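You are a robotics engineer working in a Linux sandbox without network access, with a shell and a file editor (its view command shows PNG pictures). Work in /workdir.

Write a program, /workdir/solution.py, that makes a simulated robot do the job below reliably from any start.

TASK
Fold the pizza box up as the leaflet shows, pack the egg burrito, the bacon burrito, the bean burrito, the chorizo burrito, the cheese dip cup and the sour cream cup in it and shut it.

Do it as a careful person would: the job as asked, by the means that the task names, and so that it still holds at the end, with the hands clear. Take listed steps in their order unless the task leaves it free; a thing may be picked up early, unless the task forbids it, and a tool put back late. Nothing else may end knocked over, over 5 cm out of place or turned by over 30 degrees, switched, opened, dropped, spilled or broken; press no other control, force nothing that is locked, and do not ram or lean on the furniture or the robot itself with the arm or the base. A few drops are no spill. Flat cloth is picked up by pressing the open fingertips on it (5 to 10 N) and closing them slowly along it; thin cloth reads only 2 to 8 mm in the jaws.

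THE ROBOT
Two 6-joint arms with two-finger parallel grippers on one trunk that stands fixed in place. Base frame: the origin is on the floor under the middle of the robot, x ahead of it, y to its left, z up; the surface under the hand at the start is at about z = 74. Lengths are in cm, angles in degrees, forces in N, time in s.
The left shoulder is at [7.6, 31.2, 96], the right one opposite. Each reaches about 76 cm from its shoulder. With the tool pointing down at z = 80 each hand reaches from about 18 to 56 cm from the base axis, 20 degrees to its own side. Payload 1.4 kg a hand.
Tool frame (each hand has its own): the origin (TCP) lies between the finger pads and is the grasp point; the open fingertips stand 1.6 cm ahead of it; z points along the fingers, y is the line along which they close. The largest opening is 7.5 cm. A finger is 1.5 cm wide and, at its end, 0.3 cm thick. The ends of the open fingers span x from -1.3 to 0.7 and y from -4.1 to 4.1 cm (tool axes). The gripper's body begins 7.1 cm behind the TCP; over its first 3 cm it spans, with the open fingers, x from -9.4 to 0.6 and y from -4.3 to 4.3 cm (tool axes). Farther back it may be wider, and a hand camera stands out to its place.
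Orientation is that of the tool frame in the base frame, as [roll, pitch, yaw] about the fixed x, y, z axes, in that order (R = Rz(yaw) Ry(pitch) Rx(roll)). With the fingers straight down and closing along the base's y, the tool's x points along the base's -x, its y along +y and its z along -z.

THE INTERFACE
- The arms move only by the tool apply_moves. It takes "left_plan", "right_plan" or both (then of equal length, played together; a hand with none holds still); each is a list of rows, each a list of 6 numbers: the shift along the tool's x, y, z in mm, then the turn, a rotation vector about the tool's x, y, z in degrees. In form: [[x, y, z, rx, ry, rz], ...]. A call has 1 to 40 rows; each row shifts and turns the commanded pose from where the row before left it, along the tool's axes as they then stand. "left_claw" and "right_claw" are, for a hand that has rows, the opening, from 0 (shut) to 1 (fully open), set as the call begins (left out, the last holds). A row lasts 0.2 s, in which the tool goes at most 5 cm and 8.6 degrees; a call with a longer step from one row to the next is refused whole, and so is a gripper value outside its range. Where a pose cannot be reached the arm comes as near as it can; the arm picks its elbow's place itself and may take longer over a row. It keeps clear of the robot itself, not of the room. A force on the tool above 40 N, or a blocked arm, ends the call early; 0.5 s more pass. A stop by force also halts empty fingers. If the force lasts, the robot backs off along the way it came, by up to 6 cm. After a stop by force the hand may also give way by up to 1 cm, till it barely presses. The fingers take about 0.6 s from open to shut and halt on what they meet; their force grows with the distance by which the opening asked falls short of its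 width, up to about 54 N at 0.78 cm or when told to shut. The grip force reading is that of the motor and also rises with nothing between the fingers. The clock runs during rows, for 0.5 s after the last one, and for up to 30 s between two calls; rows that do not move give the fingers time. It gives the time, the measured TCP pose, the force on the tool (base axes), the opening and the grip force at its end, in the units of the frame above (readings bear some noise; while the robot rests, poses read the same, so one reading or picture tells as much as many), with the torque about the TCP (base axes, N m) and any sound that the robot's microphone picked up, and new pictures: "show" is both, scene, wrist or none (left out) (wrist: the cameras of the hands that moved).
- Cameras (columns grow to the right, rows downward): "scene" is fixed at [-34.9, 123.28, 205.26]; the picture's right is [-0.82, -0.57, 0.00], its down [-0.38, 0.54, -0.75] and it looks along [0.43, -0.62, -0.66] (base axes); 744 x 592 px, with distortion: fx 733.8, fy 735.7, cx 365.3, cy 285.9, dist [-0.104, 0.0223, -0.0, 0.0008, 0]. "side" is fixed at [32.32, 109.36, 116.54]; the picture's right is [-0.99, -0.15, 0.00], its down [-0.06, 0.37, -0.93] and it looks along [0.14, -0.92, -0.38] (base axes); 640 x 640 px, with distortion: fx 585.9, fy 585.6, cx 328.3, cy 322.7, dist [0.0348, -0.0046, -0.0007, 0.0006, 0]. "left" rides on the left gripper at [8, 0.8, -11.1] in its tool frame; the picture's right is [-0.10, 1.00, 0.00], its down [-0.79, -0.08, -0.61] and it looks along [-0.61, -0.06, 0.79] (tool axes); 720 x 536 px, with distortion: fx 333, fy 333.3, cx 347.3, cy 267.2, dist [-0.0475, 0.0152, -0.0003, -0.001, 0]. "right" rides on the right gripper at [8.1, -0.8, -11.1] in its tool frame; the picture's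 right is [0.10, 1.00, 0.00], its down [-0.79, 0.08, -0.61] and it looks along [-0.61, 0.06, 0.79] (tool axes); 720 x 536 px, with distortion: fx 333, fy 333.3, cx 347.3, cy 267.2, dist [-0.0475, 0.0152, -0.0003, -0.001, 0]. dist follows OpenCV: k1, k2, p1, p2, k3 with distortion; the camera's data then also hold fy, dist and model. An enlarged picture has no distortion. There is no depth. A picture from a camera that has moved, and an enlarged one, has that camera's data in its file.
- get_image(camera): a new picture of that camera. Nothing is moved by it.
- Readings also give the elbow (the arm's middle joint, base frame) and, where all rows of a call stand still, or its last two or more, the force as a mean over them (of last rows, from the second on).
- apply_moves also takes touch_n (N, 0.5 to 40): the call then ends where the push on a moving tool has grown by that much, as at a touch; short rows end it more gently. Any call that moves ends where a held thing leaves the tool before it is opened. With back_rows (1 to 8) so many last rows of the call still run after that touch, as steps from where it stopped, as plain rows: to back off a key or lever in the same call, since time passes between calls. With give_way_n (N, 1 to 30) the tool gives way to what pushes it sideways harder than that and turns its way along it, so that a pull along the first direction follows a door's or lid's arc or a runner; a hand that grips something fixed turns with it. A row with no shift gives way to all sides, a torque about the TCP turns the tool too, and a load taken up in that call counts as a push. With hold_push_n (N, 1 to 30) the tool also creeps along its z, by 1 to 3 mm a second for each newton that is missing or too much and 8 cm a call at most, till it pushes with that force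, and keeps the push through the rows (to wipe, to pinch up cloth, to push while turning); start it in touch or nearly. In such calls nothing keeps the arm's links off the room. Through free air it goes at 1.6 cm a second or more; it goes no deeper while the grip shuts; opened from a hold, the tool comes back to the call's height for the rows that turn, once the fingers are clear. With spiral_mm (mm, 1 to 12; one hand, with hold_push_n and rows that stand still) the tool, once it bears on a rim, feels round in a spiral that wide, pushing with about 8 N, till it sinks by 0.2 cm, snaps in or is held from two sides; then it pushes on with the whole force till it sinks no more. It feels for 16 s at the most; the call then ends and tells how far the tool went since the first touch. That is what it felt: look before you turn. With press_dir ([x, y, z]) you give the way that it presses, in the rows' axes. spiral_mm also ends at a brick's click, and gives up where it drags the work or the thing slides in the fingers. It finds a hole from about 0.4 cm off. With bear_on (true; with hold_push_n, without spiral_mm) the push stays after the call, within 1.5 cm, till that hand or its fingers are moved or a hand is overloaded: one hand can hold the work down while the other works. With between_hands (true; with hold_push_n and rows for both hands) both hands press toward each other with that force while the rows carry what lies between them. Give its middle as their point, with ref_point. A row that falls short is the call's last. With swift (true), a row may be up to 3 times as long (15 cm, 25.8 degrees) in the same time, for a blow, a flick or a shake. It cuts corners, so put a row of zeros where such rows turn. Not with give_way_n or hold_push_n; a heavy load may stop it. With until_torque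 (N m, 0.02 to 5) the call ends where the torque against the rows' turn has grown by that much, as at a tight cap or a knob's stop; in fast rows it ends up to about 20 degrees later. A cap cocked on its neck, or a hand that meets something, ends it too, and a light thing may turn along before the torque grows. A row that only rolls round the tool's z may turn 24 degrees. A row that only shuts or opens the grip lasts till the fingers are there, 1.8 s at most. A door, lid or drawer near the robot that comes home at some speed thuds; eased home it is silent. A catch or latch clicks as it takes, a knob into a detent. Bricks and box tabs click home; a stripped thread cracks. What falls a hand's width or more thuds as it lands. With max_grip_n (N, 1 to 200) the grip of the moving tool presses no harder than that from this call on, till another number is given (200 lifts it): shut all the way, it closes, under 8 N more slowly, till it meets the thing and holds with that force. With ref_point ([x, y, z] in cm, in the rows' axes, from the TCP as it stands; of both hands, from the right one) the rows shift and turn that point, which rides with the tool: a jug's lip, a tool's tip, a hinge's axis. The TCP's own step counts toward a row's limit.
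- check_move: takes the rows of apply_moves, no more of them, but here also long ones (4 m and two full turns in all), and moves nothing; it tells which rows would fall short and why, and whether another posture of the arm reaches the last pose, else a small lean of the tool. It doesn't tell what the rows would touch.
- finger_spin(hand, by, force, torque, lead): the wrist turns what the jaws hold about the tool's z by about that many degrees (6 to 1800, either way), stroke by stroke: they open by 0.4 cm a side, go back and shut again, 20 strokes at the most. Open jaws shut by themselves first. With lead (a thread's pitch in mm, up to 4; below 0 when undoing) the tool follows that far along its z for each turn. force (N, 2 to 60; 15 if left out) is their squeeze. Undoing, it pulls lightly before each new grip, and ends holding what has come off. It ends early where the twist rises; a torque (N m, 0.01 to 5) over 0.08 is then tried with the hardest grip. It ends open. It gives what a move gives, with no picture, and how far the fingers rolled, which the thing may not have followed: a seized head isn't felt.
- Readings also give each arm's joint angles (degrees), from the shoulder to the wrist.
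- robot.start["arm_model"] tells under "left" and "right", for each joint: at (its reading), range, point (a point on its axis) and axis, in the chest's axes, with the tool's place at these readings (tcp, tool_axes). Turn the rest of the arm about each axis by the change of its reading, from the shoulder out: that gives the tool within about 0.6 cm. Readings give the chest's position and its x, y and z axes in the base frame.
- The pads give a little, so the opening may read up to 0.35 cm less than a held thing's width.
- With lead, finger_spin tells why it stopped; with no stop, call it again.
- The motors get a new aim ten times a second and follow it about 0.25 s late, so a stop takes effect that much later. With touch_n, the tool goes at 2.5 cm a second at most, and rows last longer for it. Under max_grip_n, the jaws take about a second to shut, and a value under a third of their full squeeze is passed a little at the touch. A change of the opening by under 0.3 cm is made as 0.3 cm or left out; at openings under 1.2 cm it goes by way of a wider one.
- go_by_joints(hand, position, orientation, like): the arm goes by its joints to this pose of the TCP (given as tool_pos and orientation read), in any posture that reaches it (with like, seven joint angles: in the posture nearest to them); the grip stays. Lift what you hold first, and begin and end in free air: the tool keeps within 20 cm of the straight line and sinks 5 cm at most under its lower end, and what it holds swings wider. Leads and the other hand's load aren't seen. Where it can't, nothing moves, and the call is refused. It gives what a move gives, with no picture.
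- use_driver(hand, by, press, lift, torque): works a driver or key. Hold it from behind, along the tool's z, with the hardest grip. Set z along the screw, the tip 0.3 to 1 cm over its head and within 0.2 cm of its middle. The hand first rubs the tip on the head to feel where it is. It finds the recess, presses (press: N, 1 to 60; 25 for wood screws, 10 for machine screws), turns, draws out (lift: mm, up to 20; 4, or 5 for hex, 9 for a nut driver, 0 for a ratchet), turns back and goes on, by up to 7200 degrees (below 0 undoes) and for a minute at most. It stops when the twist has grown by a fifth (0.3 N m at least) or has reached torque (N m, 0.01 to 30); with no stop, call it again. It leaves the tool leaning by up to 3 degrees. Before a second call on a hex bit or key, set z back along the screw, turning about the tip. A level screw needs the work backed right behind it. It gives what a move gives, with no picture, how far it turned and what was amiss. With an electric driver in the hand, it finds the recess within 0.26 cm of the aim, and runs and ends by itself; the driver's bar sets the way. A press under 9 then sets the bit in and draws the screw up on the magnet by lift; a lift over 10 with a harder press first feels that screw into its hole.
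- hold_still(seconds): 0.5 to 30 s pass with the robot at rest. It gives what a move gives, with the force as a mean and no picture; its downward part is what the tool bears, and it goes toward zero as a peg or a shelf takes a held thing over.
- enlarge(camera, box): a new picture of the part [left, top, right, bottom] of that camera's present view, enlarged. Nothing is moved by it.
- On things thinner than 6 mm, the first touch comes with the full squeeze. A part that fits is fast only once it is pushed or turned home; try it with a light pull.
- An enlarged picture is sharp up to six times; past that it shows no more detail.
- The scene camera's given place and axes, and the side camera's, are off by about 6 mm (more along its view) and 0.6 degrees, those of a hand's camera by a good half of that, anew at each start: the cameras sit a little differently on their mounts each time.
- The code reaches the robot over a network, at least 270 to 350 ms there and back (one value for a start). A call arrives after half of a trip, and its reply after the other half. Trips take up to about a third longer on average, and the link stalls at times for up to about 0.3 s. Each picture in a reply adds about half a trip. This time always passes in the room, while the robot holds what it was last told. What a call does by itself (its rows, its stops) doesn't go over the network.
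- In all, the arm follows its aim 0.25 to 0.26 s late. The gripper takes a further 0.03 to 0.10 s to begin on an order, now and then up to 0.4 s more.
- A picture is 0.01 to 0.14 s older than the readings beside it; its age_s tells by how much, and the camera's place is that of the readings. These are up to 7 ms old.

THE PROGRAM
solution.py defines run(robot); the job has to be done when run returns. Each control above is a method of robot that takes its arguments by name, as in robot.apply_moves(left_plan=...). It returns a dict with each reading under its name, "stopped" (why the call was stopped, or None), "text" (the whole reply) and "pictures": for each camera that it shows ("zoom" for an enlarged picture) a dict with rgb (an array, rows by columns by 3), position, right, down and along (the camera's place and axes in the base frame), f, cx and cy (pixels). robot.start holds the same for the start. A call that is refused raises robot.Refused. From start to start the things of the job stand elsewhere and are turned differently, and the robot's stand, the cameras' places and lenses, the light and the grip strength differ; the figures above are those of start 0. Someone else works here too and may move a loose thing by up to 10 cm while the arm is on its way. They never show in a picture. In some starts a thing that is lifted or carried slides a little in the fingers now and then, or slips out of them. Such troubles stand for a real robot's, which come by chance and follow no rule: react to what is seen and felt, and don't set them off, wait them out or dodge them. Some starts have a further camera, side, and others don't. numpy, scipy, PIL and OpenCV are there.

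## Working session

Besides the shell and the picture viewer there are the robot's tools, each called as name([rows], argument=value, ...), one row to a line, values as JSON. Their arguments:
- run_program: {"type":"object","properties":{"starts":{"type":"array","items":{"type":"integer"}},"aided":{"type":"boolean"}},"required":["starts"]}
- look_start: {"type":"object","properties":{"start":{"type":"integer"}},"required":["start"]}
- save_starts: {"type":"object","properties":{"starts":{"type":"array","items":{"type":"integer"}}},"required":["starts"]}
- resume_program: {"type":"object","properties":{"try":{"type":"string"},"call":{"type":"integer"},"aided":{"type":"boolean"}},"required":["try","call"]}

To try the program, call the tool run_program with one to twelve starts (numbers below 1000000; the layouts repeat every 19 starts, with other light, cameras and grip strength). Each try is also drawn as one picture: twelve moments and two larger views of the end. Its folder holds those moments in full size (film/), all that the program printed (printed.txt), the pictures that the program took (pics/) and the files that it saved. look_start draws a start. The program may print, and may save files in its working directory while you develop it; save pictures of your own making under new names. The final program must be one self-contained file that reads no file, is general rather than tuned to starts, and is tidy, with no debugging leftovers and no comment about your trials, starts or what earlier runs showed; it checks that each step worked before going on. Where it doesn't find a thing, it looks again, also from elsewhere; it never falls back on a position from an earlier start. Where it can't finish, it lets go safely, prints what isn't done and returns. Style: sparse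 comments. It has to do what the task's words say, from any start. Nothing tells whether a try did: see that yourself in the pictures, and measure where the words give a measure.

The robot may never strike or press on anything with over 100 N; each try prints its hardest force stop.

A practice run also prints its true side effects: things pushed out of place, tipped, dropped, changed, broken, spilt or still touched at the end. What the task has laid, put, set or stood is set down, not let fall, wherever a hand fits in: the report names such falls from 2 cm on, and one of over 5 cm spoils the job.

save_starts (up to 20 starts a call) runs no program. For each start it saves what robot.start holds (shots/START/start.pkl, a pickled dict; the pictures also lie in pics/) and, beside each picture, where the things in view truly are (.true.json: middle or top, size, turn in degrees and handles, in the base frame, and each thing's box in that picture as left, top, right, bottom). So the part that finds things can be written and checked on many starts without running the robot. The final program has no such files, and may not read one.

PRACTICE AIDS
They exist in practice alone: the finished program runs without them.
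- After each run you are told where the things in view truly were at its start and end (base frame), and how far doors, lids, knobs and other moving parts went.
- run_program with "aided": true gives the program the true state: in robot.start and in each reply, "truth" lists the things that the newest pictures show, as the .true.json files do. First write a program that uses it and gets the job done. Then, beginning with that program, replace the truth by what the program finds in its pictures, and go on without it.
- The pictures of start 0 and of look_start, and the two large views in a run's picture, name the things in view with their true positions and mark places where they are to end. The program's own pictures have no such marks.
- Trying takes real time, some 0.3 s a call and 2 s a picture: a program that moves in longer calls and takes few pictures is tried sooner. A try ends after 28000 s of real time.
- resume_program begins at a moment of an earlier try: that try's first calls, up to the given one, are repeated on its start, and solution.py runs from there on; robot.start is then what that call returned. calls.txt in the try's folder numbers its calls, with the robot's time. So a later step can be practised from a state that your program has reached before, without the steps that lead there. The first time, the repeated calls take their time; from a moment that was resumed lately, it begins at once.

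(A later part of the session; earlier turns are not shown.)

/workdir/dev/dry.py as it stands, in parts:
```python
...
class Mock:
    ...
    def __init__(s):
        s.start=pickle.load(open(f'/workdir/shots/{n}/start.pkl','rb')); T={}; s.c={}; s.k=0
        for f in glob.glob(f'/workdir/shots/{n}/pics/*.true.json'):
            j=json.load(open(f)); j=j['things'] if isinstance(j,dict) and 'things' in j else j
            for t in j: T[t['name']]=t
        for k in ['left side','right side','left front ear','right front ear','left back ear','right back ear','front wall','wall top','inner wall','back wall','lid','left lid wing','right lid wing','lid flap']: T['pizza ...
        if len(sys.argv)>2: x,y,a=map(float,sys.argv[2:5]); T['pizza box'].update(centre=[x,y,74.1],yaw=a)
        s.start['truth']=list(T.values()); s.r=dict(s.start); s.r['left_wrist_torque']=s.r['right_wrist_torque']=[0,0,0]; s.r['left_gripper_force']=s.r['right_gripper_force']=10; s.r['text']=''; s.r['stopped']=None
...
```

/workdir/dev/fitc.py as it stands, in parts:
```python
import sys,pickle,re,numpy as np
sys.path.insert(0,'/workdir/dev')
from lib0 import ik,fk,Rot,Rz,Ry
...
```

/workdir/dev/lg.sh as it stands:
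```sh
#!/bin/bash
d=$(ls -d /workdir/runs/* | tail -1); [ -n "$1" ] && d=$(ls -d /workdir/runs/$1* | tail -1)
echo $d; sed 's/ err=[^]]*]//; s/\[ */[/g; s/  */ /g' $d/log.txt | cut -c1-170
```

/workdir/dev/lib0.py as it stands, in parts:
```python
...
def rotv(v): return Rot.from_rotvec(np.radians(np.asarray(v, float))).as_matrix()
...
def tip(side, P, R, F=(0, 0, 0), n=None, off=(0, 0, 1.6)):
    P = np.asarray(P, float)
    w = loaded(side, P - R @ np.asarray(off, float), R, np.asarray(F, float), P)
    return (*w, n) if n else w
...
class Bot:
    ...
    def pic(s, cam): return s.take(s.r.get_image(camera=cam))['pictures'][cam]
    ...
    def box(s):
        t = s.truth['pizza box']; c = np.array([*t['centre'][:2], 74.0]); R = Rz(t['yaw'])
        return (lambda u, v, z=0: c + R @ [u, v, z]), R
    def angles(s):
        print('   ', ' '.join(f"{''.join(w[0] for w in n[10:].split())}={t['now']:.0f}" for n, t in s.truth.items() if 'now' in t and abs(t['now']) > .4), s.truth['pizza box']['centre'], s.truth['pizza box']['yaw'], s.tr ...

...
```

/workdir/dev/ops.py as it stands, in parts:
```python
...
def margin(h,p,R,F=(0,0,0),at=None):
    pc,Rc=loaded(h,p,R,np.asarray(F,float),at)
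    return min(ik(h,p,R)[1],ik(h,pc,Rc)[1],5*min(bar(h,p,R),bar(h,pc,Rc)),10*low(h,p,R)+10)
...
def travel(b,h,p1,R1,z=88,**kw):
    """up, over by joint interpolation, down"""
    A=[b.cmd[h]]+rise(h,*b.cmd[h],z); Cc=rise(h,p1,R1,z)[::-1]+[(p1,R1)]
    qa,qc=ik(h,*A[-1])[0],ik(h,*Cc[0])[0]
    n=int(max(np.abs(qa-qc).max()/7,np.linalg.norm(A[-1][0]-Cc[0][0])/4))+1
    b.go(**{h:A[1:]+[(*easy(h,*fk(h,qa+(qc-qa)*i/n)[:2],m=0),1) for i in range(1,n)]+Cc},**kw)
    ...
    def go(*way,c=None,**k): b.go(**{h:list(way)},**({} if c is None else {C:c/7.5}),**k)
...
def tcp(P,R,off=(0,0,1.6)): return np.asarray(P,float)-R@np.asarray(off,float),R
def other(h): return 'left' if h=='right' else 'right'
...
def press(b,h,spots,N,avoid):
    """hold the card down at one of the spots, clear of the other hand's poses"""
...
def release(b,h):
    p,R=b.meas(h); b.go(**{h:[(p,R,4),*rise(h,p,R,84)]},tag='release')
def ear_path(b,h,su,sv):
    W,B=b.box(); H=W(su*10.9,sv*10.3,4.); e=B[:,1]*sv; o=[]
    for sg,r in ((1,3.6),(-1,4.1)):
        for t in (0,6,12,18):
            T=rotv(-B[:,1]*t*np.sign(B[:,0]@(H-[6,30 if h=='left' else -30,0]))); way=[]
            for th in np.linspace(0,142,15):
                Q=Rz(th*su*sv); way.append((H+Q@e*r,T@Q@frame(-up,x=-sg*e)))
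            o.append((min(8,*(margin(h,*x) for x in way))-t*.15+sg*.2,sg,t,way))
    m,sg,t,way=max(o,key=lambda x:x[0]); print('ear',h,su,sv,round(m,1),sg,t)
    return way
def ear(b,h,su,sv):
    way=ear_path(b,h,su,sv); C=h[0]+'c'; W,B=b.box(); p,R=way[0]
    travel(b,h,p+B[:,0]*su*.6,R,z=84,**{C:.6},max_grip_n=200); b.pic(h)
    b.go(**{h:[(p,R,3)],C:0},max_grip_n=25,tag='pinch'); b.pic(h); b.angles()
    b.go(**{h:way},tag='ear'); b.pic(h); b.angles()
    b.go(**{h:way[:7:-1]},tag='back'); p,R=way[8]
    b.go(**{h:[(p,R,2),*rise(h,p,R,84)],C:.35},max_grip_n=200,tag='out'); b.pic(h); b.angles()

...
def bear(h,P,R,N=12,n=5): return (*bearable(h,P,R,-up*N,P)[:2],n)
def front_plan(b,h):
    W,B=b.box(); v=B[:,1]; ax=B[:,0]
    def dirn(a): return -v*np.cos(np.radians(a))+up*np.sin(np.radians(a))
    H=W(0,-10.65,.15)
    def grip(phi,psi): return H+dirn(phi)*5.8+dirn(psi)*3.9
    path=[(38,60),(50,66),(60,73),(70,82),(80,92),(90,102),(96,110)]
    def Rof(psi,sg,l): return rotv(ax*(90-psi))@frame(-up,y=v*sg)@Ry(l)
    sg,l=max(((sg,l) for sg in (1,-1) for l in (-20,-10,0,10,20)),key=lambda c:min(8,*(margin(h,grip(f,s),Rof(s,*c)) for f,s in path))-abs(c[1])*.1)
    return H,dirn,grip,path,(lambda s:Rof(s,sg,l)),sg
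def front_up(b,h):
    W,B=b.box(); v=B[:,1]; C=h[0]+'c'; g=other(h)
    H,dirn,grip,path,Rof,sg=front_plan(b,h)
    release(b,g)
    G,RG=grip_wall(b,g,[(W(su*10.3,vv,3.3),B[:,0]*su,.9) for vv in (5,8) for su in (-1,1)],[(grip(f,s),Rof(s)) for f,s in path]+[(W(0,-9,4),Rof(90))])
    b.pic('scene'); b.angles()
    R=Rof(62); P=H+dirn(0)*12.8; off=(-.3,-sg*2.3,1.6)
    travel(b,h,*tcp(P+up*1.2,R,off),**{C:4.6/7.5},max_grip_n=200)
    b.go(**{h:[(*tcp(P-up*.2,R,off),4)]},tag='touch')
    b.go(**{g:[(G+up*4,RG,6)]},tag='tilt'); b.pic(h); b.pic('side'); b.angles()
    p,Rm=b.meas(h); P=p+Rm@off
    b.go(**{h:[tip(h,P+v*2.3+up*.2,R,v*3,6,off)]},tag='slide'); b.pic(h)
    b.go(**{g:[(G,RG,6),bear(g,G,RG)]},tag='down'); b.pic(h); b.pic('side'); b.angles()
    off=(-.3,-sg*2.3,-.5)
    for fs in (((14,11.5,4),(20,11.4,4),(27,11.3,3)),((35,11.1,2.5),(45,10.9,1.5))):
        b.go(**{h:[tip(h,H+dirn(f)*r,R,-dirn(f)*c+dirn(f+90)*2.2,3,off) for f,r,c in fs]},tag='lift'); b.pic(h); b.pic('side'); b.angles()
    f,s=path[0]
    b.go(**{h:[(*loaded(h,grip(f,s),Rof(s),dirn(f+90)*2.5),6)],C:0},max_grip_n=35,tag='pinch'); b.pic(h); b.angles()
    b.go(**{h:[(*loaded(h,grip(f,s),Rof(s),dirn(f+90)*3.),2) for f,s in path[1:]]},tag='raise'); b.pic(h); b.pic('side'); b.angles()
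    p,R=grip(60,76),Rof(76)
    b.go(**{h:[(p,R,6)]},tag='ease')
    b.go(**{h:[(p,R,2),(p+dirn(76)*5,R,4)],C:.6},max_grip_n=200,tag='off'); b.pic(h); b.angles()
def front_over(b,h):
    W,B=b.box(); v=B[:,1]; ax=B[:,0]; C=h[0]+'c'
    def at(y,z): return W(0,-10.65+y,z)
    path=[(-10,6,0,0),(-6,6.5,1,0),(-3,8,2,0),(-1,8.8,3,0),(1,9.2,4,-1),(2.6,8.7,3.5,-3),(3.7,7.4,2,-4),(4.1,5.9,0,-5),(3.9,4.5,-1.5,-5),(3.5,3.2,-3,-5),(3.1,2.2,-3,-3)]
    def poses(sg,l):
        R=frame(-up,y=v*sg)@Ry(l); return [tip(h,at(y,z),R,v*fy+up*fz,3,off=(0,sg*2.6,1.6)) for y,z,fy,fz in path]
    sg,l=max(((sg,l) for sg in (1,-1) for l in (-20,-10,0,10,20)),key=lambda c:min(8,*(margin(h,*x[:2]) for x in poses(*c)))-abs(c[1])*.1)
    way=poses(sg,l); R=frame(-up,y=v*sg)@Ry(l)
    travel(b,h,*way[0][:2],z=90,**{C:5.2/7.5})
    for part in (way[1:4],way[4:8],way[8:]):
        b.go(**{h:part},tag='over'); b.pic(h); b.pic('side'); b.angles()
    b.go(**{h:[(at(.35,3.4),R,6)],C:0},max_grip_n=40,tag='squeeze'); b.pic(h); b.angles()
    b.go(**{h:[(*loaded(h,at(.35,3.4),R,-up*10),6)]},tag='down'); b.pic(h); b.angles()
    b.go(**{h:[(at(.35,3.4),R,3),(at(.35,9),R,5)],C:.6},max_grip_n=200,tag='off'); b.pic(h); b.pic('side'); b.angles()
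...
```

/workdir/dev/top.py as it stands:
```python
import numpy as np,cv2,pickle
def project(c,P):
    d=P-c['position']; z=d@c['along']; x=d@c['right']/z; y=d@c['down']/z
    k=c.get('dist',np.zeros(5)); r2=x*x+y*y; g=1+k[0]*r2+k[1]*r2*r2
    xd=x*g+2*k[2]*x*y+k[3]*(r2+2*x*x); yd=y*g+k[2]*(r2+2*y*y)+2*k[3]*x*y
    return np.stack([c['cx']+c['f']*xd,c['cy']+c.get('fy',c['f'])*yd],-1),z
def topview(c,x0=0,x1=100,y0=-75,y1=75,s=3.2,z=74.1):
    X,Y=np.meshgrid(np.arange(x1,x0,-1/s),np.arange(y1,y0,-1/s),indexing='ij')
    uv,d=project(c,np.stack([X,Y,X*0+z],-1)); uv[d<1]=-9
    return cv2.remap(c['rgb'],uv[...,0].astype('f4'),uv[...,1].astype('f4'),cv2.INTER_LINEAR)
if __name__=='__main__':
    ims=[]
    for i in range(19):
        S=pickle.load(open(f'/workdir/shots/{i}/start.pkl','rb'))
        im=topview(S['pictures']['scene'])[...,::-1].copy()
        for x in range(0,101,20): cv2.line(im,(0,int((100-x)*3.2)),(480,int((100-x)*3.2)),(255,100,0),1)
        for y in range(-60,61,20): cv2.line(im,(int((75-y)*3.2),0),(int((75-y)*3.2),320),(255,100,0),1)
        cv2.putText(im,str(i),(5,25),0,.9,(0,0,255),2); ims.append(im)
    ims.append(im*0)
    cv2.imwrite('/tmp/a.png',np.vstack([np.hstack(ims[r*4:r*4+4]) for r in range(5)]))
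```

View /tmp/a.png

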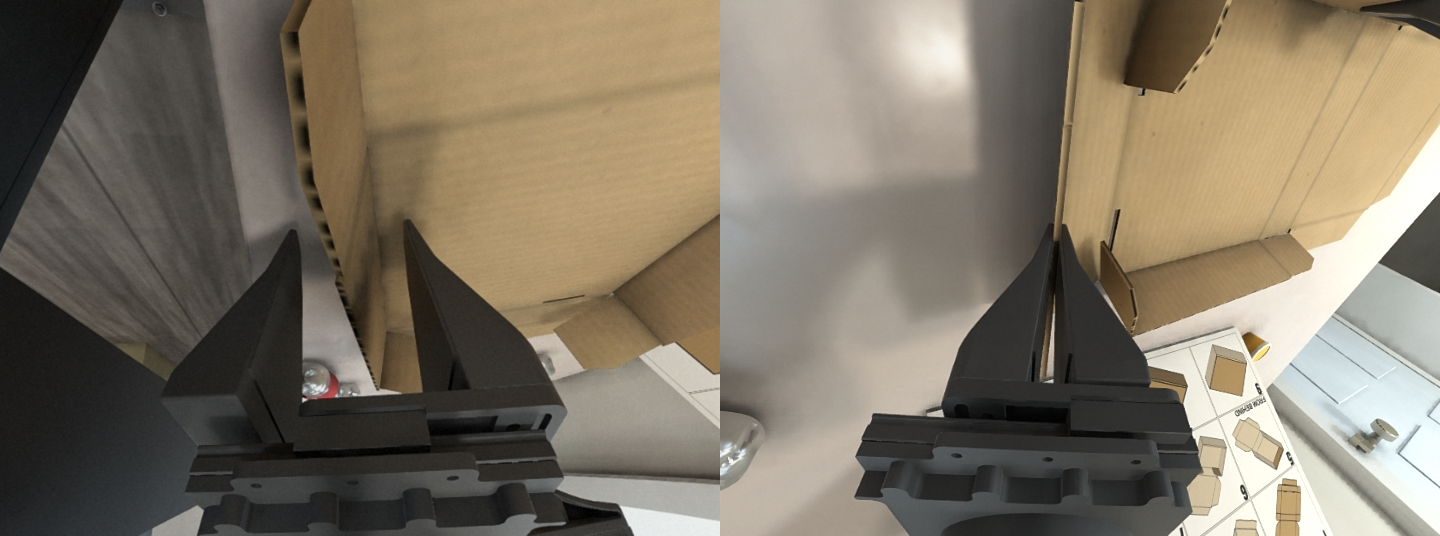

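```bash
cd /workdir; cat > dev/rect.py <<'E'
import sys,pickle,json,glob,numpy as np,cv2
sys.path.insert(0,'/workdir/dev')
from top import project
def truth(n):
    T={}
    for f in glob.glob(f'/workdir/shots/{n}/pics/*.true.json'):
        j=json.load(open(f)); j=j['things'] if isinstance(j,dict) and 'things' in j else j
        for t in j: T[t['name']]=t
    return T
def rect(c,cen,yaw,u0,u1,v0,v1,s,z=74.28):
    U,V=np.meshgrid(np.arange(u0,u1,1/s),np.arange(v1,v0,-1/s)); a=np.radians(yaw)
    P=np.stack([cen[0]+U*np.cos(a)-V*np.sin(a),cen[1]+U*np.sin(a)+V*np.cos(a),U*0+z],-1)
    uv,d=project(c,P); uv[d<1]=-9
    return cv2.remap(c['rgb'],uv[...,0].astype('f4'),uv[...,1].astype('f4'),cv2.INTER_CUBIC)
E
ls runs/00[3-9]*/pics/*zoom*.png | head -30; ls runs/002_start6/pics | head -40; python - <<'E'
import sys; sys.path.insert(0,'/workdir/dev')
from rect import *
ims=[]
for n in range(19):
    S=pickle.load(open(f'/workdir/shots/{n}/start.pkl','rb')); t=truth(n)['pizza box']
    for cam in('left','right'):
        im=rect(S['pictures'][cam],t['centre'],t['yaw'],-18,18,-25,44,4)[...,::-1].copy()
        if (im.sum(2)>0).mean()>.5: cv2.putText(im,f'{n}{cam[0]}',(2,16),0,.6,(0,0,255),2); ims.append(im)
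while len(ims)%10: ims.append(ims[0]*0)
cv2.imwrite('/tmp/a.png',np.vstack([np.hstack(ims[i:i+10]) for i in range(0,len(ims),10)]))
E
```

```text
runs/003_start0/pics/010_zoom.png
runs/003_start0/pics/012_zoom.png
runs/004_start0/pics/012_zoom.png
runs/004_start0/pics/020_zoom.png
runs/004_start0/pics/022_zoom.png
runs/004_start0/pics/024_zoom.png
runs/004_start0/pics/027_zoom.png
runs/004_start0/pics/029_zoom.png
runs/004_start0/pics/031_zoom.png
runs/004_start0/pics/034_zoom.png
runs/004_start0/pics/036_zoom.png
runs/005_start0/pics/012_zoom.png
runs/005_start0/pics/015_zoom.png
runs/005_start0/pics/017_zoom.png
runs/005_start0/pics/019_zoom.png
runs/005_start0/pics/022_zoom.png
runs/005_start0/pics/024_zoom.png
runs/005_start0/pics/026_zoom.png
runs/006_start0/pics/009_zoom.png
runs/006_start0/pics/011_zoom.png
runs/006_start0/pics/014_zoom.png
runs/006_start0/pics/022_zoom.png
runs/006_start0/pics/025_zoom.png
runs/006_start0/pics/027_zoom.png
runs/006_start0/pics/036_zoom.png
runs/006_start0/pics/038_zoom.png
runs/006_start0/pics/041_zoom.png
runs/007_start0/pics/009_zoom.png
runs/007_start0/pics/011_zoom.png
runs/007_start0/pics/014_zoom.png
000_left.json
000_left.png
000_right.json
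000_right.png
000_scene.json
000_scene.png
000_side.json
000_side.png
001_zoom.json
001_zoom.png
002_zoom.json
002_zoom.png
003_zoom.json
003_zoom.png
004_zoom.json
004_zoom.png
005_zoom.json
005_zoom.png
```

View /tmp/a.png

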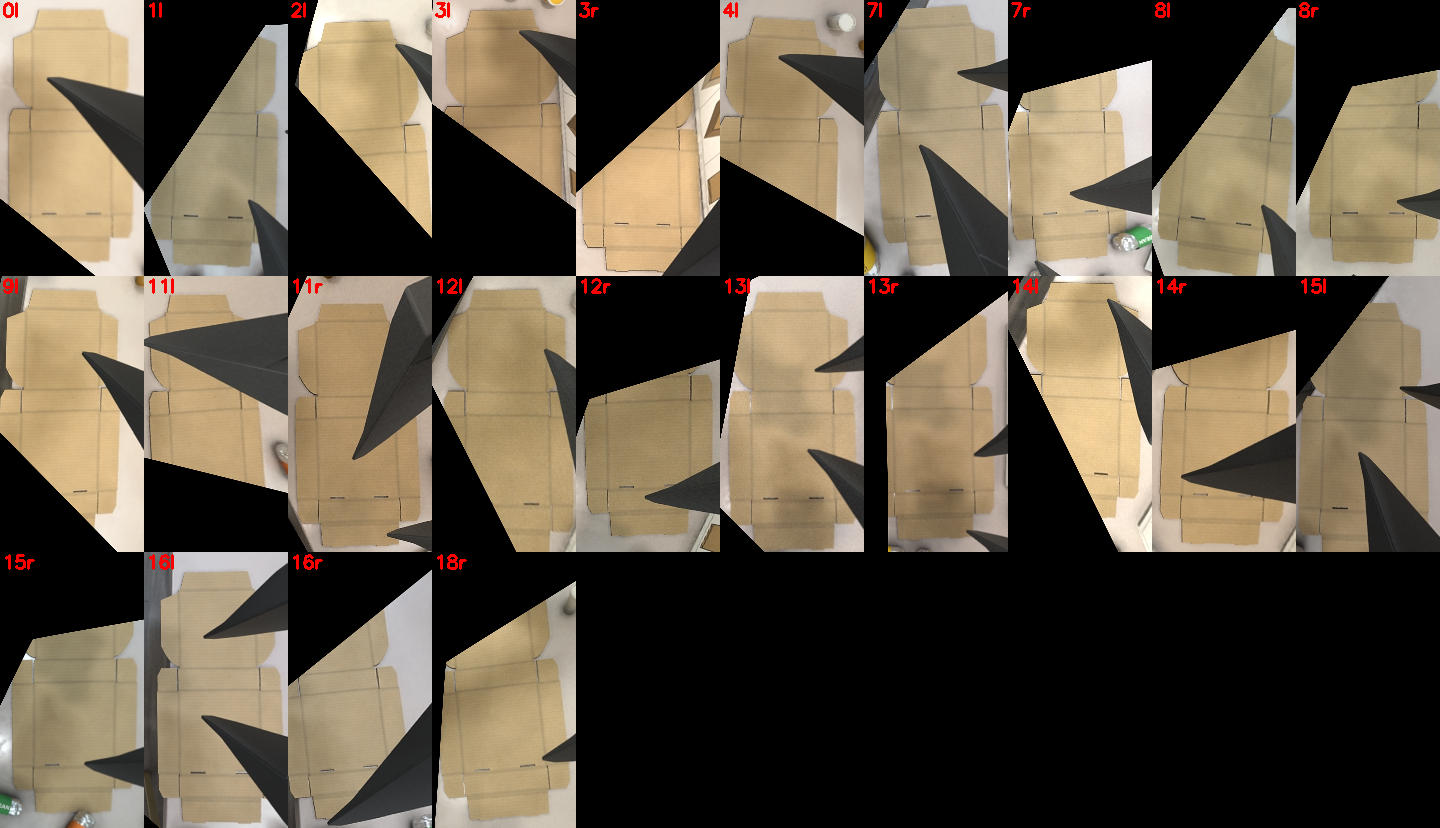

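```bash
cd /workdir; python - <<'E'
import sys; sys.path.insert(0,'/workdir/dev')
from rect import *
ims=[]
for n,cam,v0,v1 in((11,'right',-27,0),(16,'left',8,45)):
    S=pickle.load(open(f'/workdir/shots/{n}/start.pkl','rb')); t=truth(n)['pizza box']
    im=rect(S['pictures'][cam],t['centre'],t['yaw'],-19,19,v0,v0+38,20)[...,::-1].copy()
    ims.append(im)
cv2.imwrite('/tmp/a.png',np.hstack(ims))
E
```

```text
(no output)
```

View /tmp/a.png

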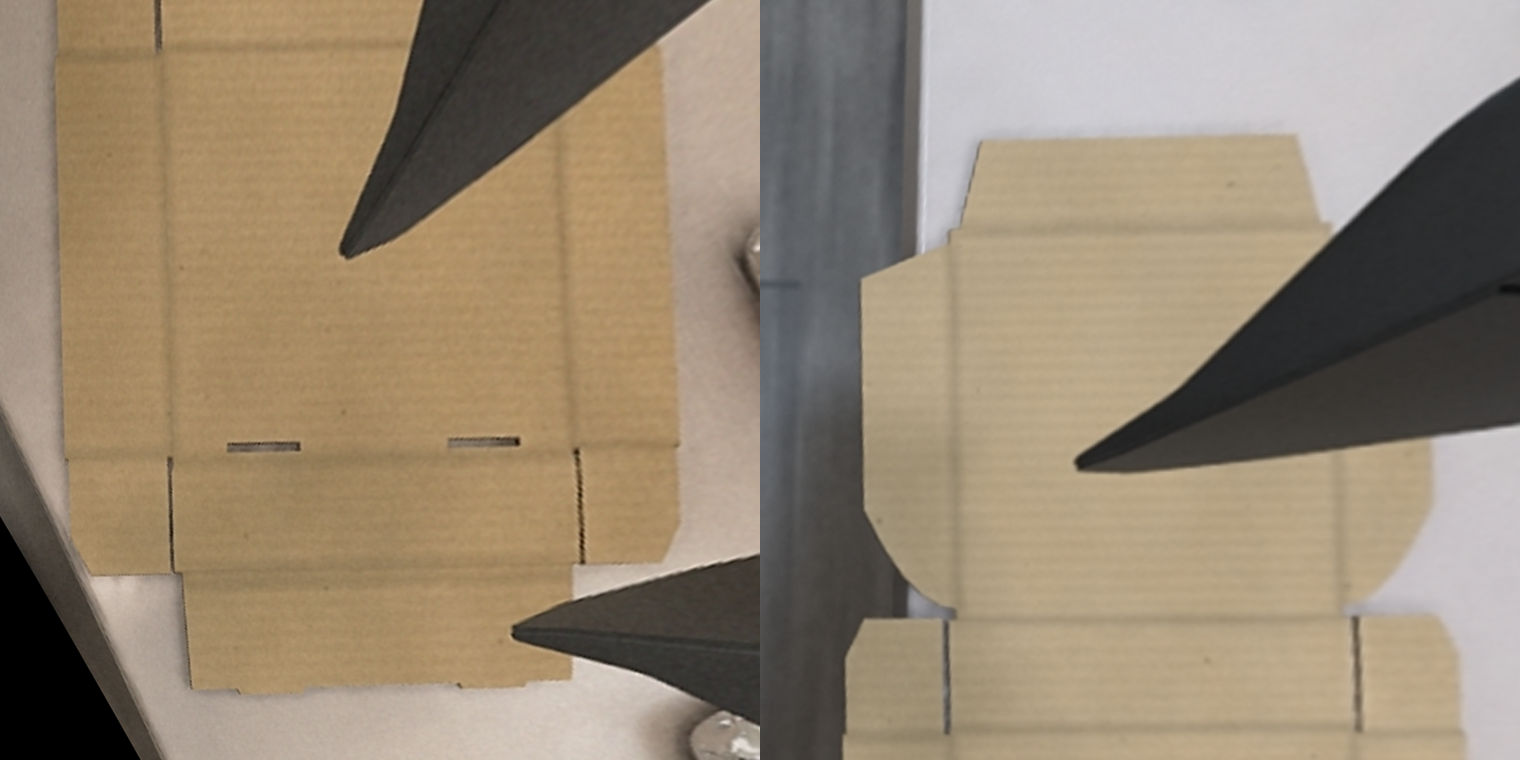

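```bash
cd /workdir; python - <<'E'
s=open('dev/ops.py').read()
s=s.replace("def ear_path(b,h,su,sv):","def ear_path(b,h,su,sv,top=142):").replace("np.linspace(0,142,15)","np.linspace(0,top,15)")
s=s.replace("def ear(b,h,su,sv):\n    way=ear_path(b,h,su,sv)","def ear(b,h,su,sv,top=142):\n    way=ear_path(b,h,su,sv,top)")
s=s.replace("    release(b,g)\n","")
s=s.replace("W(su*10.3,vv,3.3),B[:,0]*su,.9)","W(su*9.9,vv,3.3),B[:,0]*su,1.3)")
a=s.index("    for fs in (((14,11.5,4)"); c=s.index("def front_over")
s=s[:a]+'''    for fs in (((14,11.5,4),(20,11.4,4),(27,11.3,3),(35,11.1,2.5),(45,10.9,1.5)),((55,10.7,.5),(65,10.5,0),(75,10.3,0),(85,10.1,0))):
        b.go(**{h:[tip(h,H+dirn(f)*r,R,-dirn(f)*c+dirn(f+90)*2.5,2,off) for f,r,c in fs]},tag='lift'); b.pic(h); b.pic('side'); b.angles()
    p=b.cmd[h][0]
    b.go(**{h:[(p-v*7+up*1,R,6),(p-v*8+up*5,R,4)]},tag='off'); b.pic(h); b.angles()
'''+s[c:]
open('dev/ops.py','w').write(s)
E
cat > solution.py <<'E'
import sys; sys.path.insert(0,'/workdir/dev')
from ops import *
def run(robot):
    FROM.append('038'); b=Bot(robot); b.pic('scene'); W,B=b.box()
    av=[x for su in (1,-1) for x in ear_path(b,'right',su,-1,108)[::2]]
    press(b,'left',[W(0,8,0)],20,av)
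    ear(b,'right',1,-1,108); ear(b,'right',-1,-1,108); release(b,'left'); b.pic('scene')
    front_up(b,'right'); b.pic('scene'); front_over(b,'right')
E
python dev/dry.py 10 38.1 -1.8 17; grep -v '^    ' /tmp/dry/log.txt | grep -v '^#'
```

```text
dry ok
ear right 1 -1 7.8 -1 0
ear right -1 -1 8.2 1 0
press 0 41 5.5 1.0
ear right 1 -1 7.8 -1 0
ear right -1 -1 8.2 1 0
grip 2 11 3.3 1.0 -1 -21
   gap 1.8 arms 6.7 at #24  row 29 [array([26.,  3., 84.])]
   gap 0.9 arms 7.2 at #24  row 30 [array([25.,  3., 82.])]
```

resume_program(try="038_start10", call=80, aided=true)

```text
start 10: the program ran to its end; ended at 280 s after 64 calls; force stops 0; side effects: order box left side is still touched; picture: runs/046_start10/film.png
truly, at the start (base frame, cm): pizza box middle [39.1, -0.7, 74.1], turned 25.0 degrees; egg burrito middle [30.6, -44.4, 75.8], turned -110.0 degrees; pizza box inside top [39.0, -0.6, 74.3], turned 25.0 degrees; bacon burrito middle [26.3, -29.7, 75.8], turned 110.0 degrees; bean burrito middle [58.6, -35.5, 75.8], turned 59.0 degrees; chorizo burrito middle [43.3, -40.5, 75.8], turned 118.0 degrees; cheese dip cup middle [61.8, 28.2, 75.7], turned -179.0 degrees; sour cream cup middle [72.3, 32.2, 75.7], turned -144.0 degrees; pizza box right lid wing middle [38.5, 28.5, 74.1], turned to 0.0 degrees (shut 90.0, open 0.0); pizza box lid flap middle [22.6, 34.4, 74.1], turned to 0.0 degrees (shut 90.0, open 0.0); pizza box lid middle [27.9, 23.1, 74.1], turned to 0.0 degrees (shut 90.0, open 0.0); pizza box right back ear middle [45.2, 16.7, 74.1], turned to 0.0 degrees (shut 90.0, open 0.0); pizza box left lid wing middle [17.0, 18.4, 74.1], turned to 0.0 degrees (shut 90.0, open 0.0); pizza box back wall middle [33.4,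 11.4, 74.1], turned to -0.0 degrees (shut 90.0, open 0.0); peg tin middle [38.0, -94.0, 76.2], turned -90.0 degrees; pizza box left front ear middle [33.1, -18.2, 74.1], turned to -0.0 degrees (shut 90.0, open 0.0)
truly, at the end (base frame, cm): pizza box middle [37.8, -1.2, 74.1], turned 17.0 degrees; egg burrito middle [30.6, -44.4, 75.8], turned -110.0 degrees; pizza box inside top [37.8, -1.0, 74.3], turned 17.0 degrees; bacon burrito middle [26.3, -29.7, 75.8], turned 110.0 degrees; bean burrito middle [58.6, -35.5, 75.8], turned 59.0 degrees; chorizo burrito middle [43.3, -40.5, 75.8], turned 118.0 degrees; cheese dip cup middle [61.8, 28.2, 75.7], turned -179.0 degrees; sour cream cup middle [72.3, 32.2, 75.7], turned -144.0 degrees; pizza box left back ear middle [24.2, 8.6, 76.9], turned to 0.0 degrees (shut 90.0, open 0.0); pizza box left side middle [27.9, -4.1, 76.9], turned to 86.2 degrees (shut 90.0, open 0.0); pizza box front wall middle [41.7, -14.1, 74.2], turned to 0.0 degrees (shut 90.0, open 0.0); pizza box left front ear middle [33.7, -14.9, 77.1], turned to 56.6 degrees (shut 90.0, open 0.0); pizza box wall top middle [42.5, -17.0, 74.4], turned to 40.3 degrees (shut 90.0, open 0.0); pizza box right front ear middle [49.5, -10.2, 77.5], turned to 55.9 degrees (shut 90.0, open 0.0); pizza box inner wall middle [43.2, -19.2, 76.3], turned to -0.5 degrees (shut 90.0, open 0.0); pizza box back wall middle [34.0, 11.7, 74.2], turned to 0.1 degrees (shut 90.0, open 0.0)
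truly, parts that move: pizza box right lid wing turns from 90 (shut) to 0 (open) degrees: 0 at the start, 0 to 0.7 on the way, 0.7 at the end; pizza box lid flap turns from 90 (shut) to 0 (open) degrees: 0 at the start, 0 to 0 on the way, 0 at the end; pizza box lid turns from 90 (shut) to 0 (open) degrees: 0 at the start, -0.1 to 0 on the way, -0.1 at the end; pizza box right back ear turns from 90 (shut) to 0 (open) degrees: 0 at the start, 0 to 0 on the way, -0 at the end; pizza box left lid wing turns from 90 (shut) to 0 (open) degrees: 0 at the start, 0 to 0.2 on the way, 0.2 at the end; pizza box back wall turns from 90 (shut) to 0 (open) degrees: -0 at the start, -2.2 to 0.3 on the way, 0.1 at the end; pizza box left front ear turns from 90 (shut) to 0 (open) degrees: -0 at the start, -3.3 to 108.1 on the way, 56.6 at the end; pizza box inner wall turns from 90 (shut) to 0 (open) degrees: -0 at the start, -0.5 to 14.2 on the way, -0.5 at the end
```

```bash
cd /workdir; dev/lg.sh | cut -c1-150
```

```text
/workdir/runs/046_start10
resumed [array([-1.1, -0.2, 0.8]), array([0.1, -0.2, 0.2])]
ear right 1 -1 7.4 -1 0
ear right -1 -1 8.2 1 0
press 0 41 5.3 1.0
#2 l p=[35.9 6.2 76.7] F=[-0.6 1.2 3.1] w=0.0 g=38.9
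#3 hold l p=[35.9 6.5 75.5] F=[-0.2 -0.4 -19.3] w=0.0 g=38.8
ear right 1 -1 7.4 -1 0
#4 r p=[53.4 -11.2 77.7] F=[0.3 -0.7 -0.5] w=4.49 g=0.0
#6 pinch r p=[52.5 -11.4 76.8] F=[-0.1 -0.5 2. ] w=2.52 g=0.0
 rlw=1 rs=78 ls=74 [38.3, -1.6, 74.1] 19.0 0
#8 ear r p=[47.3 -7.9 77.6] F=[0.8 -0. 1.2] w=0.24 g=20.9
 rlw=1 rs=81 ls=74 rfe=107 [38.3, -1.6, 74.1] 19.0 0
#10 back r p=[48.6 -10.5 77.5] F=[1. -1.2 1.4] w=0.34 g=26.0
#11 out r p=[48.7 -10.4 83.2] F=[0.1 -0.9 1.6] w=2.65 g=0.1
 rlw=1 rs=73 ls=74 rfe=56 [38.3, -1.6, 74.1] 19.0 0
ear right -1 -1 8.2 1 0
#13 r p=[31.1 -18.4 77.7] F=[0.1 -1.1 2.3] w=4.56 g=0.0
#15 pinch r p=[32.2 -18.1 77.9] F=[0.2 -0.9 1.4] w=1.8 g=0.0
 rlw=1 lfe=-3 rs=73 ls=77 rfe=56 [38.3, -1.6, 74.1] 19.0 0
#17 ear r p=[34.6 -12.1 77.7] F=[-0.4 -1.2 1.9] w=0.27 g=28.1
 rlw=1 lfe=108 rs=73 ls=92 rfe=56 [38.3, -1.6, 74.2] 19.0 0
#19 back r p=[35.4 -14.9 77.9] F=[-0.4 -0.9 1.4] w=0.24 g=27.3
#20 out r p=[34.5 -15.3 83.7] F=[0.8 -0.6 1.8] w=2.65 g=0.0
 rlw=1 lfe=57 rs=73 ls=74 rfe=56 [38.3, -1.6, 74.1] 19.0 0
#22 release l p=[36. 6.1 84. ] F=[-0.5 1.2 0.6] w=0.0 g=39.0
grip 2 11 3.3 1.0 -1 -21
 gap 1.8 arms 6.5 at #24 row 29 [array([26., 2., 84.])]
 gap 1.0 arms 7.1 at #24 row 30 [array([25., 2., 82.])]
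#24 l p=[25.3 2.6 81. ] F=[-3.1 1.7 5.4] w=4.45 g=0.0
#25 l p=[25.3 2.5 76.5] F=[-3.2 2. 7.3] w=4.45 g=0.1
#27 grip l p=[26.8 2.6 76.8] F=[-2.5 1.6 5.8] w=0.2 g=54.8
 rlw=1 lfe=56 bw=-0 rs=73 ls=85 rfe=56 [38.5, -2.2, 74.2] 17.0 0
#29 r p=[44.6 -22.4 77.5] F=[0.4 -1.3 1.2] w=4.56 g=0.0
#30 touch r p=[44.6 -22.5 76.7] F=[0.2 -0.6 -0.7] w=4.56 g=0.0
#31 tilt l p=[26.5 2.9 80.7] F=[-2.1 1.3 4.7] w=0.2 g=54.9
 rlw=1 lfe=56 rs=73 ls=76 rfe=56 [38.1, -1.9, 76.3] 16.0 10
#34 slide r p=[43.8 -20.1 76.9] F=[-1.2 2.6 -0.2] w=4.56 g=1.7
#36 down l p=[26.1 3.8 76.7] F=[-1.3 -0.4 -9.9] w=0.2 g=54.8
 rlw=1 lfe=56 iw=3 wt=3 rs=73 ls=86 fw=4 rfe=56 [37.7, -1.2, 74.1] 16.0 0
#39 lift r p=[43.1 -17.3 81.6] F=[-0.7 2.4 3.4] w=4.59 g=1.9
 rlw=1 lfe=57 iw=14 wt=36 rs=73 ls=86 fw=10 rfe=56 [37.8, -1.2, 74.1] 17.0 0
#42 lift r p=[40. -9.6 84.5] F=[0.9 -0.9 2.3] w=4.56 g=0.0
 rlw=1 lfe=57 iw=-0 wt=40 rs=73 ls=86 rfe=56 [37.8, -1.1, 74.1] 17.0 0
#45 off r p=[42.8 -17. 89.6] F=[0.4 -0.8 2. ] w=4.56 g=0.1
 rlw=1 lfe=57 iw=-0 wt=40 rs=73 ls=86 rfe=56 [37.8, -1.1, 74.1] 17.0 0
#48 r p=[44. -23.1 81.1] F=[0.4 -0.9 1.8] w=5.13 g=0.1
#49 over r p=[41. -13. 83.8] F=[0.6 -0.8 2.5] w=5.13 g=0.0
 rlw=1 lfe=57 iw=-0 wt=40 rs=73 ls=86 rfe=56 [37.8, -1.2, 74.1] 17.0 0
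#52 over r p=[39.6 -10. 79.9] F=[0.9 -1.3 1.1] w=5.13 g=0.1
 rlw=1 lfe=57 iw=-0 wt=40 rs=73 ls=86 rfe=56 [37.8, -1.2, 74.1] 17.0 0
#55 over r p=[40.2 -12.3 76.8] F=[0.8 -1.5 0.7] w=5.13 g=0.1
 rlw=1 lfe=57 iw=-0 wt=40 rs=73 ls=86 rfe=56 [37.8, -1.2, 74.1] 17.0 0
#58 squeeze r p=[40.3 -10.6 76.9] F=[0.6 -0.9 2.2] w=0.0 g=27.3
 rlw=1 lfe=57 iw=-0 wt=40 rs=73 ls=86 rfe=56 [37.8, -1.2, 74.1] 17.0 0
#60 down r p=[39.9 -10.8 75.9] F=[0.5 -0.9 -3.5] w=0.0 g=27.8
 rlw=1 lfe=57 iw=-0 wt=40 rs=73 ls=86 rfe=56 [37.8, -1.2, 74.1] 17.0 0
#62 off r p=[40.2 -10.6 82.6] F=[1.3 -1. 1.8] w=4.45 g=0.1
 rlw=1 lfe=57 iw=-0 wt=40 rs=73 ls=86 rfe=56 [37.8, -1.2, 74.1] 17.0 0
```

```bash
cd /workdir; python - <<'E'
s=open('dev/ops.py').read()
a=s.index("    off=(-.3,-sg*2.3,-.5)"); c=s.index("def front_over")
s=s[:a]+'''    for fs in (((8,10,3.5,2),(16,9.4,3,2.5),(28,8.3,2,3),(40,7.4,1,3.5)),((55,6.9,0,4),(70,6.7,0,4.5),(82,6.7,0,4.5),(91,6.7,0,4.5))):
        b.go(**{h:[tip(h,H+dirn(f)*r,R,-dirn(f)*c+dirn(f+90)*t,3,off) for f,r,c,t in fs]},tag='lift'); b.pic(h); b.pic('side'); b.angles()
    p=b.cmd[h][0]
    b.go(**{h:[(p-v*7-up*.5,R,6),(p-v*11+up*6,R,4)]},tag='off'); b.pic(h); b.angles()
    return G,RG
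'''+s[c:]
s=s.replace("W(su*9.9,vv,3.3),B[:,0]*su,1.3)","W(su*10.6,vv,3.3),B[:,0]*su,.6)")
s=s.replace("def front_over(b,h):","def front_over(b,h,G,RG):")
s=s.replace('''    for part in (way[1:4],way[4:8],way[8:]):
        b.go(**{h:part},tag='over'); b.pic(h); b.pic('side'); b.angles()
''','''    for i,part in enumerate((way[1:4],way[4:6],way[6:8],way[8:])):
        b.go(**{h:part},tag='over'); b.pic(h); b.pic('side'); b.angles()
        if i==0:
            g=other(h); su=np.sign((G-W(0,0))@ax); T=rotv(-v*su*12); O=G-up*3.2
            b.go(**{g:[bear(g,O+T@(G-O),T@RG)]},tag='upright'); b.pic(h); b.angles()
''')
open('dev/ops.py','w').write(s)
E
cat > solution.py <<'E'
import sys; sys.path.insert(0,'/workdir/dev')
from ops import *
def run(robot):
    FROM.append('038'); b=Bot(robot); b.pic('scene'); W,B=b.box()
    av=[x for su in (1,-1) for x in ear_path(b,'right',su,-1,142 if su<0 else 104)[::2]]
    press(b,'left',[W(0,8,0)],20,av)
    ear(b,'right',1,-1,104); ear(b,'right',-1,-1,142); release(b,'left'); b.pic('scene')
    G=front_up(b,'right'); b.pic('scene'); front_over(b,'right',*G)
E
python dev/dry.py 10 38.1 -1.8 17; grep -v '^    ' /tmp/dry/log.txt | grep -v '^#'
```

```text
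dry ok
ear right 1 -1 7.8 -1 0
ear right -1 -1 8.2 1 0
press 0 30 3.6 1.0
ear right 1 -1 7.8 -1 0
ear right -1 -1 8.2 1 0
grip 0 11 3.3 1.0 -1 -28
   gap 2.4 arms 3.7 at #24  row 17 [array([27., -0., 84.])]
   gap 1.5 arms 3.2 at #24  row 18 [array([26., -0., 82.])]
   gap 1.0 arms 17.3 at #36 down row 8 [array([25.,  2., 76.])]
   gap 0.5 arms 17.8 at #36 down row 10 [array([24.,  4., 74.])]
```

resume_program(try="038_start10", call=80, aided=true)

```text
start 10: the program ran to its end; ended at 284 s after 69 calls; force stops 0; side effects: order box left side is still touched; picture: runs/047_start10/film.png
truly, at the start (base frame, cm): pizza box middle [39.1, -0.7, 74.1], turned 25.0 degrees; egg burrito middle [30.6, -44.4, 75.8], turned -110.0 degrees; pizza box inside top [39.0, -0.6, 74.3], turned 25.0 degrees; bacon burrito middle [26.3, -29.7, 75.8], turned 110.0 degrees; bean burrito middle [58.6, -35.5, 75.8], turned 59.0 degrees; chorizo burrito middle [43.3, -40.5, 75.8], turned 118.0 degrees; cheese dip cup middle [61.8, 28.2, 75.7], turned -179.0 degrees; sour cream cup middle [72.3, 32.2, 75.7], turned -144.0 degrees; pizza box right lid wing middle [38.5, 28.5, 74.1], turned to 0.0 degrees (shut 90.0, open 0.0); pizza box lid flap middle [22.6, 34.4, 74.1], turned to 0.0 degrees (shut 90.0, open 0.0); pizza box lid middle [27.9, 23.1, 74.1], turned to 0.0 degrees (shut 90.0, open 0.0); pizza box right back ear middle [45.2, 16.7, 74.1], turned to 0.0 degrees (shut 90.0, open 0.0); pizza box left lid wing middle [17.0, 18.4, 74.1], turned to 0.0 degrees (shut 90.0, open 0.0); pizza box back wall middle [33.4, 11.4, 74.1], turned to -0.0 degrees (shut 90.0, open 0.0); peg tin middle [38.0, -94.0, 76.2], turned -90.0 degrees; pizza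 box left front ear middle [33.1, -18.2, 74.1], turned to -0.0 degrees (shut 90.0, open 0.0)
truly, at the end (base frame, cm): pizza box middle [38.3, -1.9, 74.1], turned 18.0 degrees; egg burrito middle [30.6, -44.4, 75.8], turned -110.0 degrees; pizza box inside top [38.2, -1.7, 74.3], turned 18.0 degrees; bacon burrito middle [26.3, -29.7, 75.8], turned 110.0 degrees; bean burrito middle [58.6, -35.5, 75.8], turned 59.0 degrees; chorizo burrito middle [43.3, -40.5, 75.8], turned 118.0 degrees; cheese dip cup middle [61.8, 28.2, 75.7], turned -179.0 degrees; sour cream cup middle [72.3, 32.2, 75.7], turned -144.0 degrees; pizza box left side middle [28.7, -5.0, 76.9], turned to 92.2 degrees (shut 90.0, open 0.0); pizza box left front ear middle [34.8, -14.6, 76.8], turned to 75.5 degrees (shut 90.0, open 0.0); pizza box left back ear middle [24.7, 7.6, 76.9], turned to 0.0 degrees (shut 90.0, open 0.0); pizza box front wall middle [42.4, -14.7, 74.1], turned to -0.1 degrees (shut 90.0, open 0.0); pizza box inner wall middle [43.9, -19.2, 76.9], turned to 0.4 degrees (shut 90.0, open 0.0); pizza box wall top middle [43.3, -17.5, 74.4], turned to 52.9 degrees (shut 90.0, open 0.0); pizza box right front ear middle [50.3, -10.7, 77.5], turned to 53.7 degrees (shut 90.0, open 0.0); pizza box back wall middle [34.2, 10.9, 74.2], turned to 0.1 degrees (shut 90.0, open 0.0)
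truly, parts that move: pizza box right lid wing turns from 90 (shut) to 0 (open) degrees: 0 at the start, 0 to 0.7 on the way, 0.7 at the end; pizza box lid flap turns from 90 (shut) to 0 (open) degrees: 0 at the start, 0 to 0 on the way, 0 at the end; pizza box lid turns from 90 (shut) to 0 (open) degrees: 0 at the start, -0.1 to 0 on the way, -0.1 at the end; pizza box right back ear turns from 90 (shut) to 0 (open) degrees: 0 at the start, 0 to 0 on the way, -0 at the end; pizza box left lid wing turns from 90 (shut) to 0 (open) degrees: 0 at the start, 0 to 0.2 on the way, 0.2 at the end; pizza box back wall turns from 90 (shut) to 0 (open) degrees: -0 at the start, -2.5 to 0.2 on the way, 0.1 at the end; pizza box left front ear turns from 90 (shut) to 0 (open) degrees: -0 at the start, -1.5 to 142.3 on the way, 75.5 at the end; pizza box inner wall turns from 90 (shut) to 0 (open) degrees: -0 at the start, -0 to 14.7 on the way, 0.4 at the end
```

```bash
cd /workdir; dev/lg.sh | cut -c1-150 | tail -n +24
```

```text
#20 out r p=[34.5 -14.4 83.7] F=[0.6 -0.5 1.7] w=2.65 g=0.2
 rlw=1 lfe=76 rs=74 ls=74 rfe=54 [38.3, -1.9, 74.1] 19.0 0
#22 release l p=[36. 6.1 84. ] F=[-0.9 1.6 0.8] w=0.0 g=38.9
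grip 0 11 3.3 1.0 -1 -28
 gap 2.5 arms 3.5 at #24 row 15 [array([27., -1., 84.])]
 gap 1.7 arms 3.1 at #24 row 16 [array([26., -1., 82.])]
#24 l p=[26.3 -0.6 81. ] F=[-3.1 2.5 5.9] w=4.45 g=0.0
#25 l p=[26.2 -0.6 76.6] F=[-3.1 3. 7.3] w=4.45 g=0.0
#27 grip l p=[27. -0.5 76.6] F=[-3.3 3.2 7.7] w=0.2 g=42.5
 rlw=1 lfe=76 rs=74 ls=85 rfe=54 [37.9, -2.6, 74.2] 17.0 0
#29 r p=[44.8 -22.8 77.5] F=[0.1 -1. 0.9] w=4.56 g=0.0
#30 touch r p=[44.8 -22.7 76.7] F=[0.1 -0.8 -0.8] w=4.56 g=0.1
#31 tilt l p=[26.9 -0.3 80.5] F=[-2.9 2.4 5.6] w=0.2 g=42.6
 rlw=1 lfe=76 rs=74 ls=76 fw=-1 rfe=54 [37.7, -2.5, 76.4] 16.0 9
#34 slide r p=[44. -20.2 76.8] F=[-1.8 1.9 0.3] w=4.59 g=1.4
 gap 1.2 arms 16.6 at #36 down row 8 [array([25., 2., 76.])]
 gap 0.6 arms 17.2 at #36 down row 10 [array([24., 3., 74.])]
#36 down l p=[26.2 0.8 76.5] F=[-1.1 -0.9 -10.9] w=0.2 g=42.4
 rlw=1 lfe=76 iw=3 wt=3 rs=74 ls=86 fw=4 rfe=54 [37.1, -1.4, 74.1] 17.0 0
#39 lift r p=[43.2 -16.7 81.8] F=[-1.7 3.8 0.1] w=4.59 g=2.2
 rlw=1 lfe=76 iw=15 wt=40 rs=74 ls=86 fw=10 rfe=54 [37.1, -1.3, 74.1] 18.0 0
#42 lift r p=[40.9 -10.2 83.3] F=[-1.4 2.5 0.7] w=4.59 g=1.3
 rlw=1 lfe=79 iw=10 wt=100 rs=74 ls=86 fw=34 rfe=83 [37.2, -1.3, 74.1] 18.0 0
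#45 off r p=[43.5 -19.1 89.5] F=[0.4 -1.1 2.1] w=4.56 g=0.0
 rlw=1 lfe=76 iw=1 wt=53 rs=74 ls=86 fw=14 rfe=54 [37.2, -1.3, 74.1] 18.0 0
#48 r p=[44. -23. 81.1] F=[0.6 -1. 2.2] w=5.17 g=0.0
#49 over r p=[40.5 -13.2 84. ] F=[0.7 -0.9 1.9] w=5.17 g=0.1
 rlw=1 lfe=76 wt=53 rs=74 ls=86 fw=12 rfe=54 [37.2, -1.4, 74.1] 18.0 0
#52 upright l p=[27.5 0.2 76.6] F=[-1.6 -0.5 -6.5] w=0.27 g=45.2
 rlw=1 lfe=76 wt=53 rs=74 ls=92 rfe=54 [38.2, -1.9, 74.1] 18.0 0
#54 over r p=[39.6 -9.5 83.4] F=[0.6 -1.3 0.7] w=5.17 g=0.1
 rlw=1 lfe=76 wt=53 rs=74 ls=92 rfe=54 [38.2, -1.9, 74.1] 18.0 0
#57 over r p=[39.3 -10. 80. ] F=[0.8 -1.3 0.9] w=5.17 g=0.1
 rlw=1 lfe=76 wt=53 rs=74 ls=92 rfe=54 [38.2, -1.9, 74.1] 18.0 0
#60 over r p=[39.9 -12.4 76.6] F=[0.8 -1.2 1.6] w=5.17 g=0.0
 rlw=1 lfe=76 wt=53 rs=74 ls=92 rfe=54 [38.2, -1.9, 74.1] 18.0 0
#63 squeeze r p=[39.5 -10.6 76.7] F=[0.9 -1.1 3.1] w=0.0 g=42.7
 rlw=1 lfe=76 wt=53 rs=74 ls=92 rfe=54 [38.2, -1.9, 74.1] 18.0 0
#65 down r p=[39.3 -10.8 75.9] F=[0.6 -1.2 -3.4] w=0.0 g=41.4
 rlw=1 lfe=76 wt=53 rs=74 ls=92 rfe=54 [38.3, -1.9, 74.1] 18.0 0
#67 off r p=[40. -10.7 82.4] F=[1. -0.9 3.1] w=4.49 g=0.0
 rlw=1 lfe=76 wt=53 rs=74 ls=92 rfe=54 [38.3, -1.9, 74.1] 18.0 0
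```

```bash
cd /workdir; python - <<'E'
s=open('dev/ops.py').read()
a=s.index("    R=Rof(62); P="); c=s.index("def front_over")
s=s[:a]+'''    R=Rof(45); P=H-v*13.4+up*1.2; off=(-.3,-sg*3.5,1.6)
    travel(b,h,*tcp(P,R,off),**{C:7/7.5},max_grip_n=200)
    b.go(**{g:[(G+up*6,RG,6)]},tag='tilt'); b.pic(h); b.pic('side'); b.angles()
    b.go(**{h:[tip(h,P+v*3.6,R,v*1.5,6,off)]},tag='slide'); b.pic(h)
    b.go(**{g:[(G,RG,6),bear(g,G,RG)]},tag='down'); b.pic(h); b.pic('side'); b.angles()
    for fs in (((16,9.5,1,2.5),(28,8.8,.7,3),(40,8,.5,3.5)),((55,7.3,0,4),(70,6.9,0,4.5),(82,6.7,0,4.5),(91,6.7,0,4.5))):
        b.go(**{h:[tip(h,H+dirn(f)*r,R,-dirn(f)*c+dirn(f+90)*t,4,off) for f,r,c,t in fs]},tag='lift'); b.pic(h); b.pic('side'); b.angles()
    p=b.cmd[h][0]
    b.go(**{h:[(p-v*7-up*.5,R,6),(p-v*11+up*6,R,4)]},tag='off'); b.pic(h); b.angles()
    if b.truth['pizza box front wall']['now']<30: raise RuntimeError('front')
    return G,RG
'''+s[c:]
s=s.replace("min(8,*(margin(h,grip(f,s),Rof(s,*c)) for f,s in path))","min(8,*(margin(h,*tcp(H+dirn(f)*r,Rof(45,*c),(0,-c[0]*3.5,1.6))) for f,r in ((5,13),(40,8),(90,4))))")
s=s.replace("[(grip(f,s),Rof(s)) for f,s in path]+[(W(0,-9,4),Rof(90))]","[(W(0,-9,4),Rof(90)),(W(0,-7,10),Rof(90))]")
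open('dev/ops.py','w').write(s)
E
cat > solution.py <<'E'
import sys; sys.path.insert(0,'/workdir/dev')
from ops import *
def run(robot):
    FROM.append('047'); b=Bot(robot); b.pic('scene'); W,B=b.box()
    G=front_up(b,'right'); b.pic('scene'); front_over(b,'right',*G)
E
python dev/dry.py 10 38.1 -1.8 17; grep -v '^    ' /tmp/dry/log.txt | grep -v '^#'; sed -n 100,106p runs/047_start10/calls.txt | cut -c1-120
```

```text
dry ok
grip 0 11 4.3 1.0 -1 -28
   gap 2.4 arms 26.7 at #2  row 27 [array([27., -0., 84.])]
   gap 1.5 arms 27.2 at #2  row 28 [array([26., -0., 82.])]
   gap 1.0 arms 17.1 at #13 down row 8 [array([25.,  2., 76.])]
   gap 0.5 arms 17.9 at #13 down row 10 [array([24.,  4., 74.])]
100 215.2 s apply_moves
101 215.6 s get_image
102 218.0 s apply_moves
103 218.4 s get_image
104 223.3 s apply_moves
105 225.0 s apply_moves
106 225.3 s get_image
```

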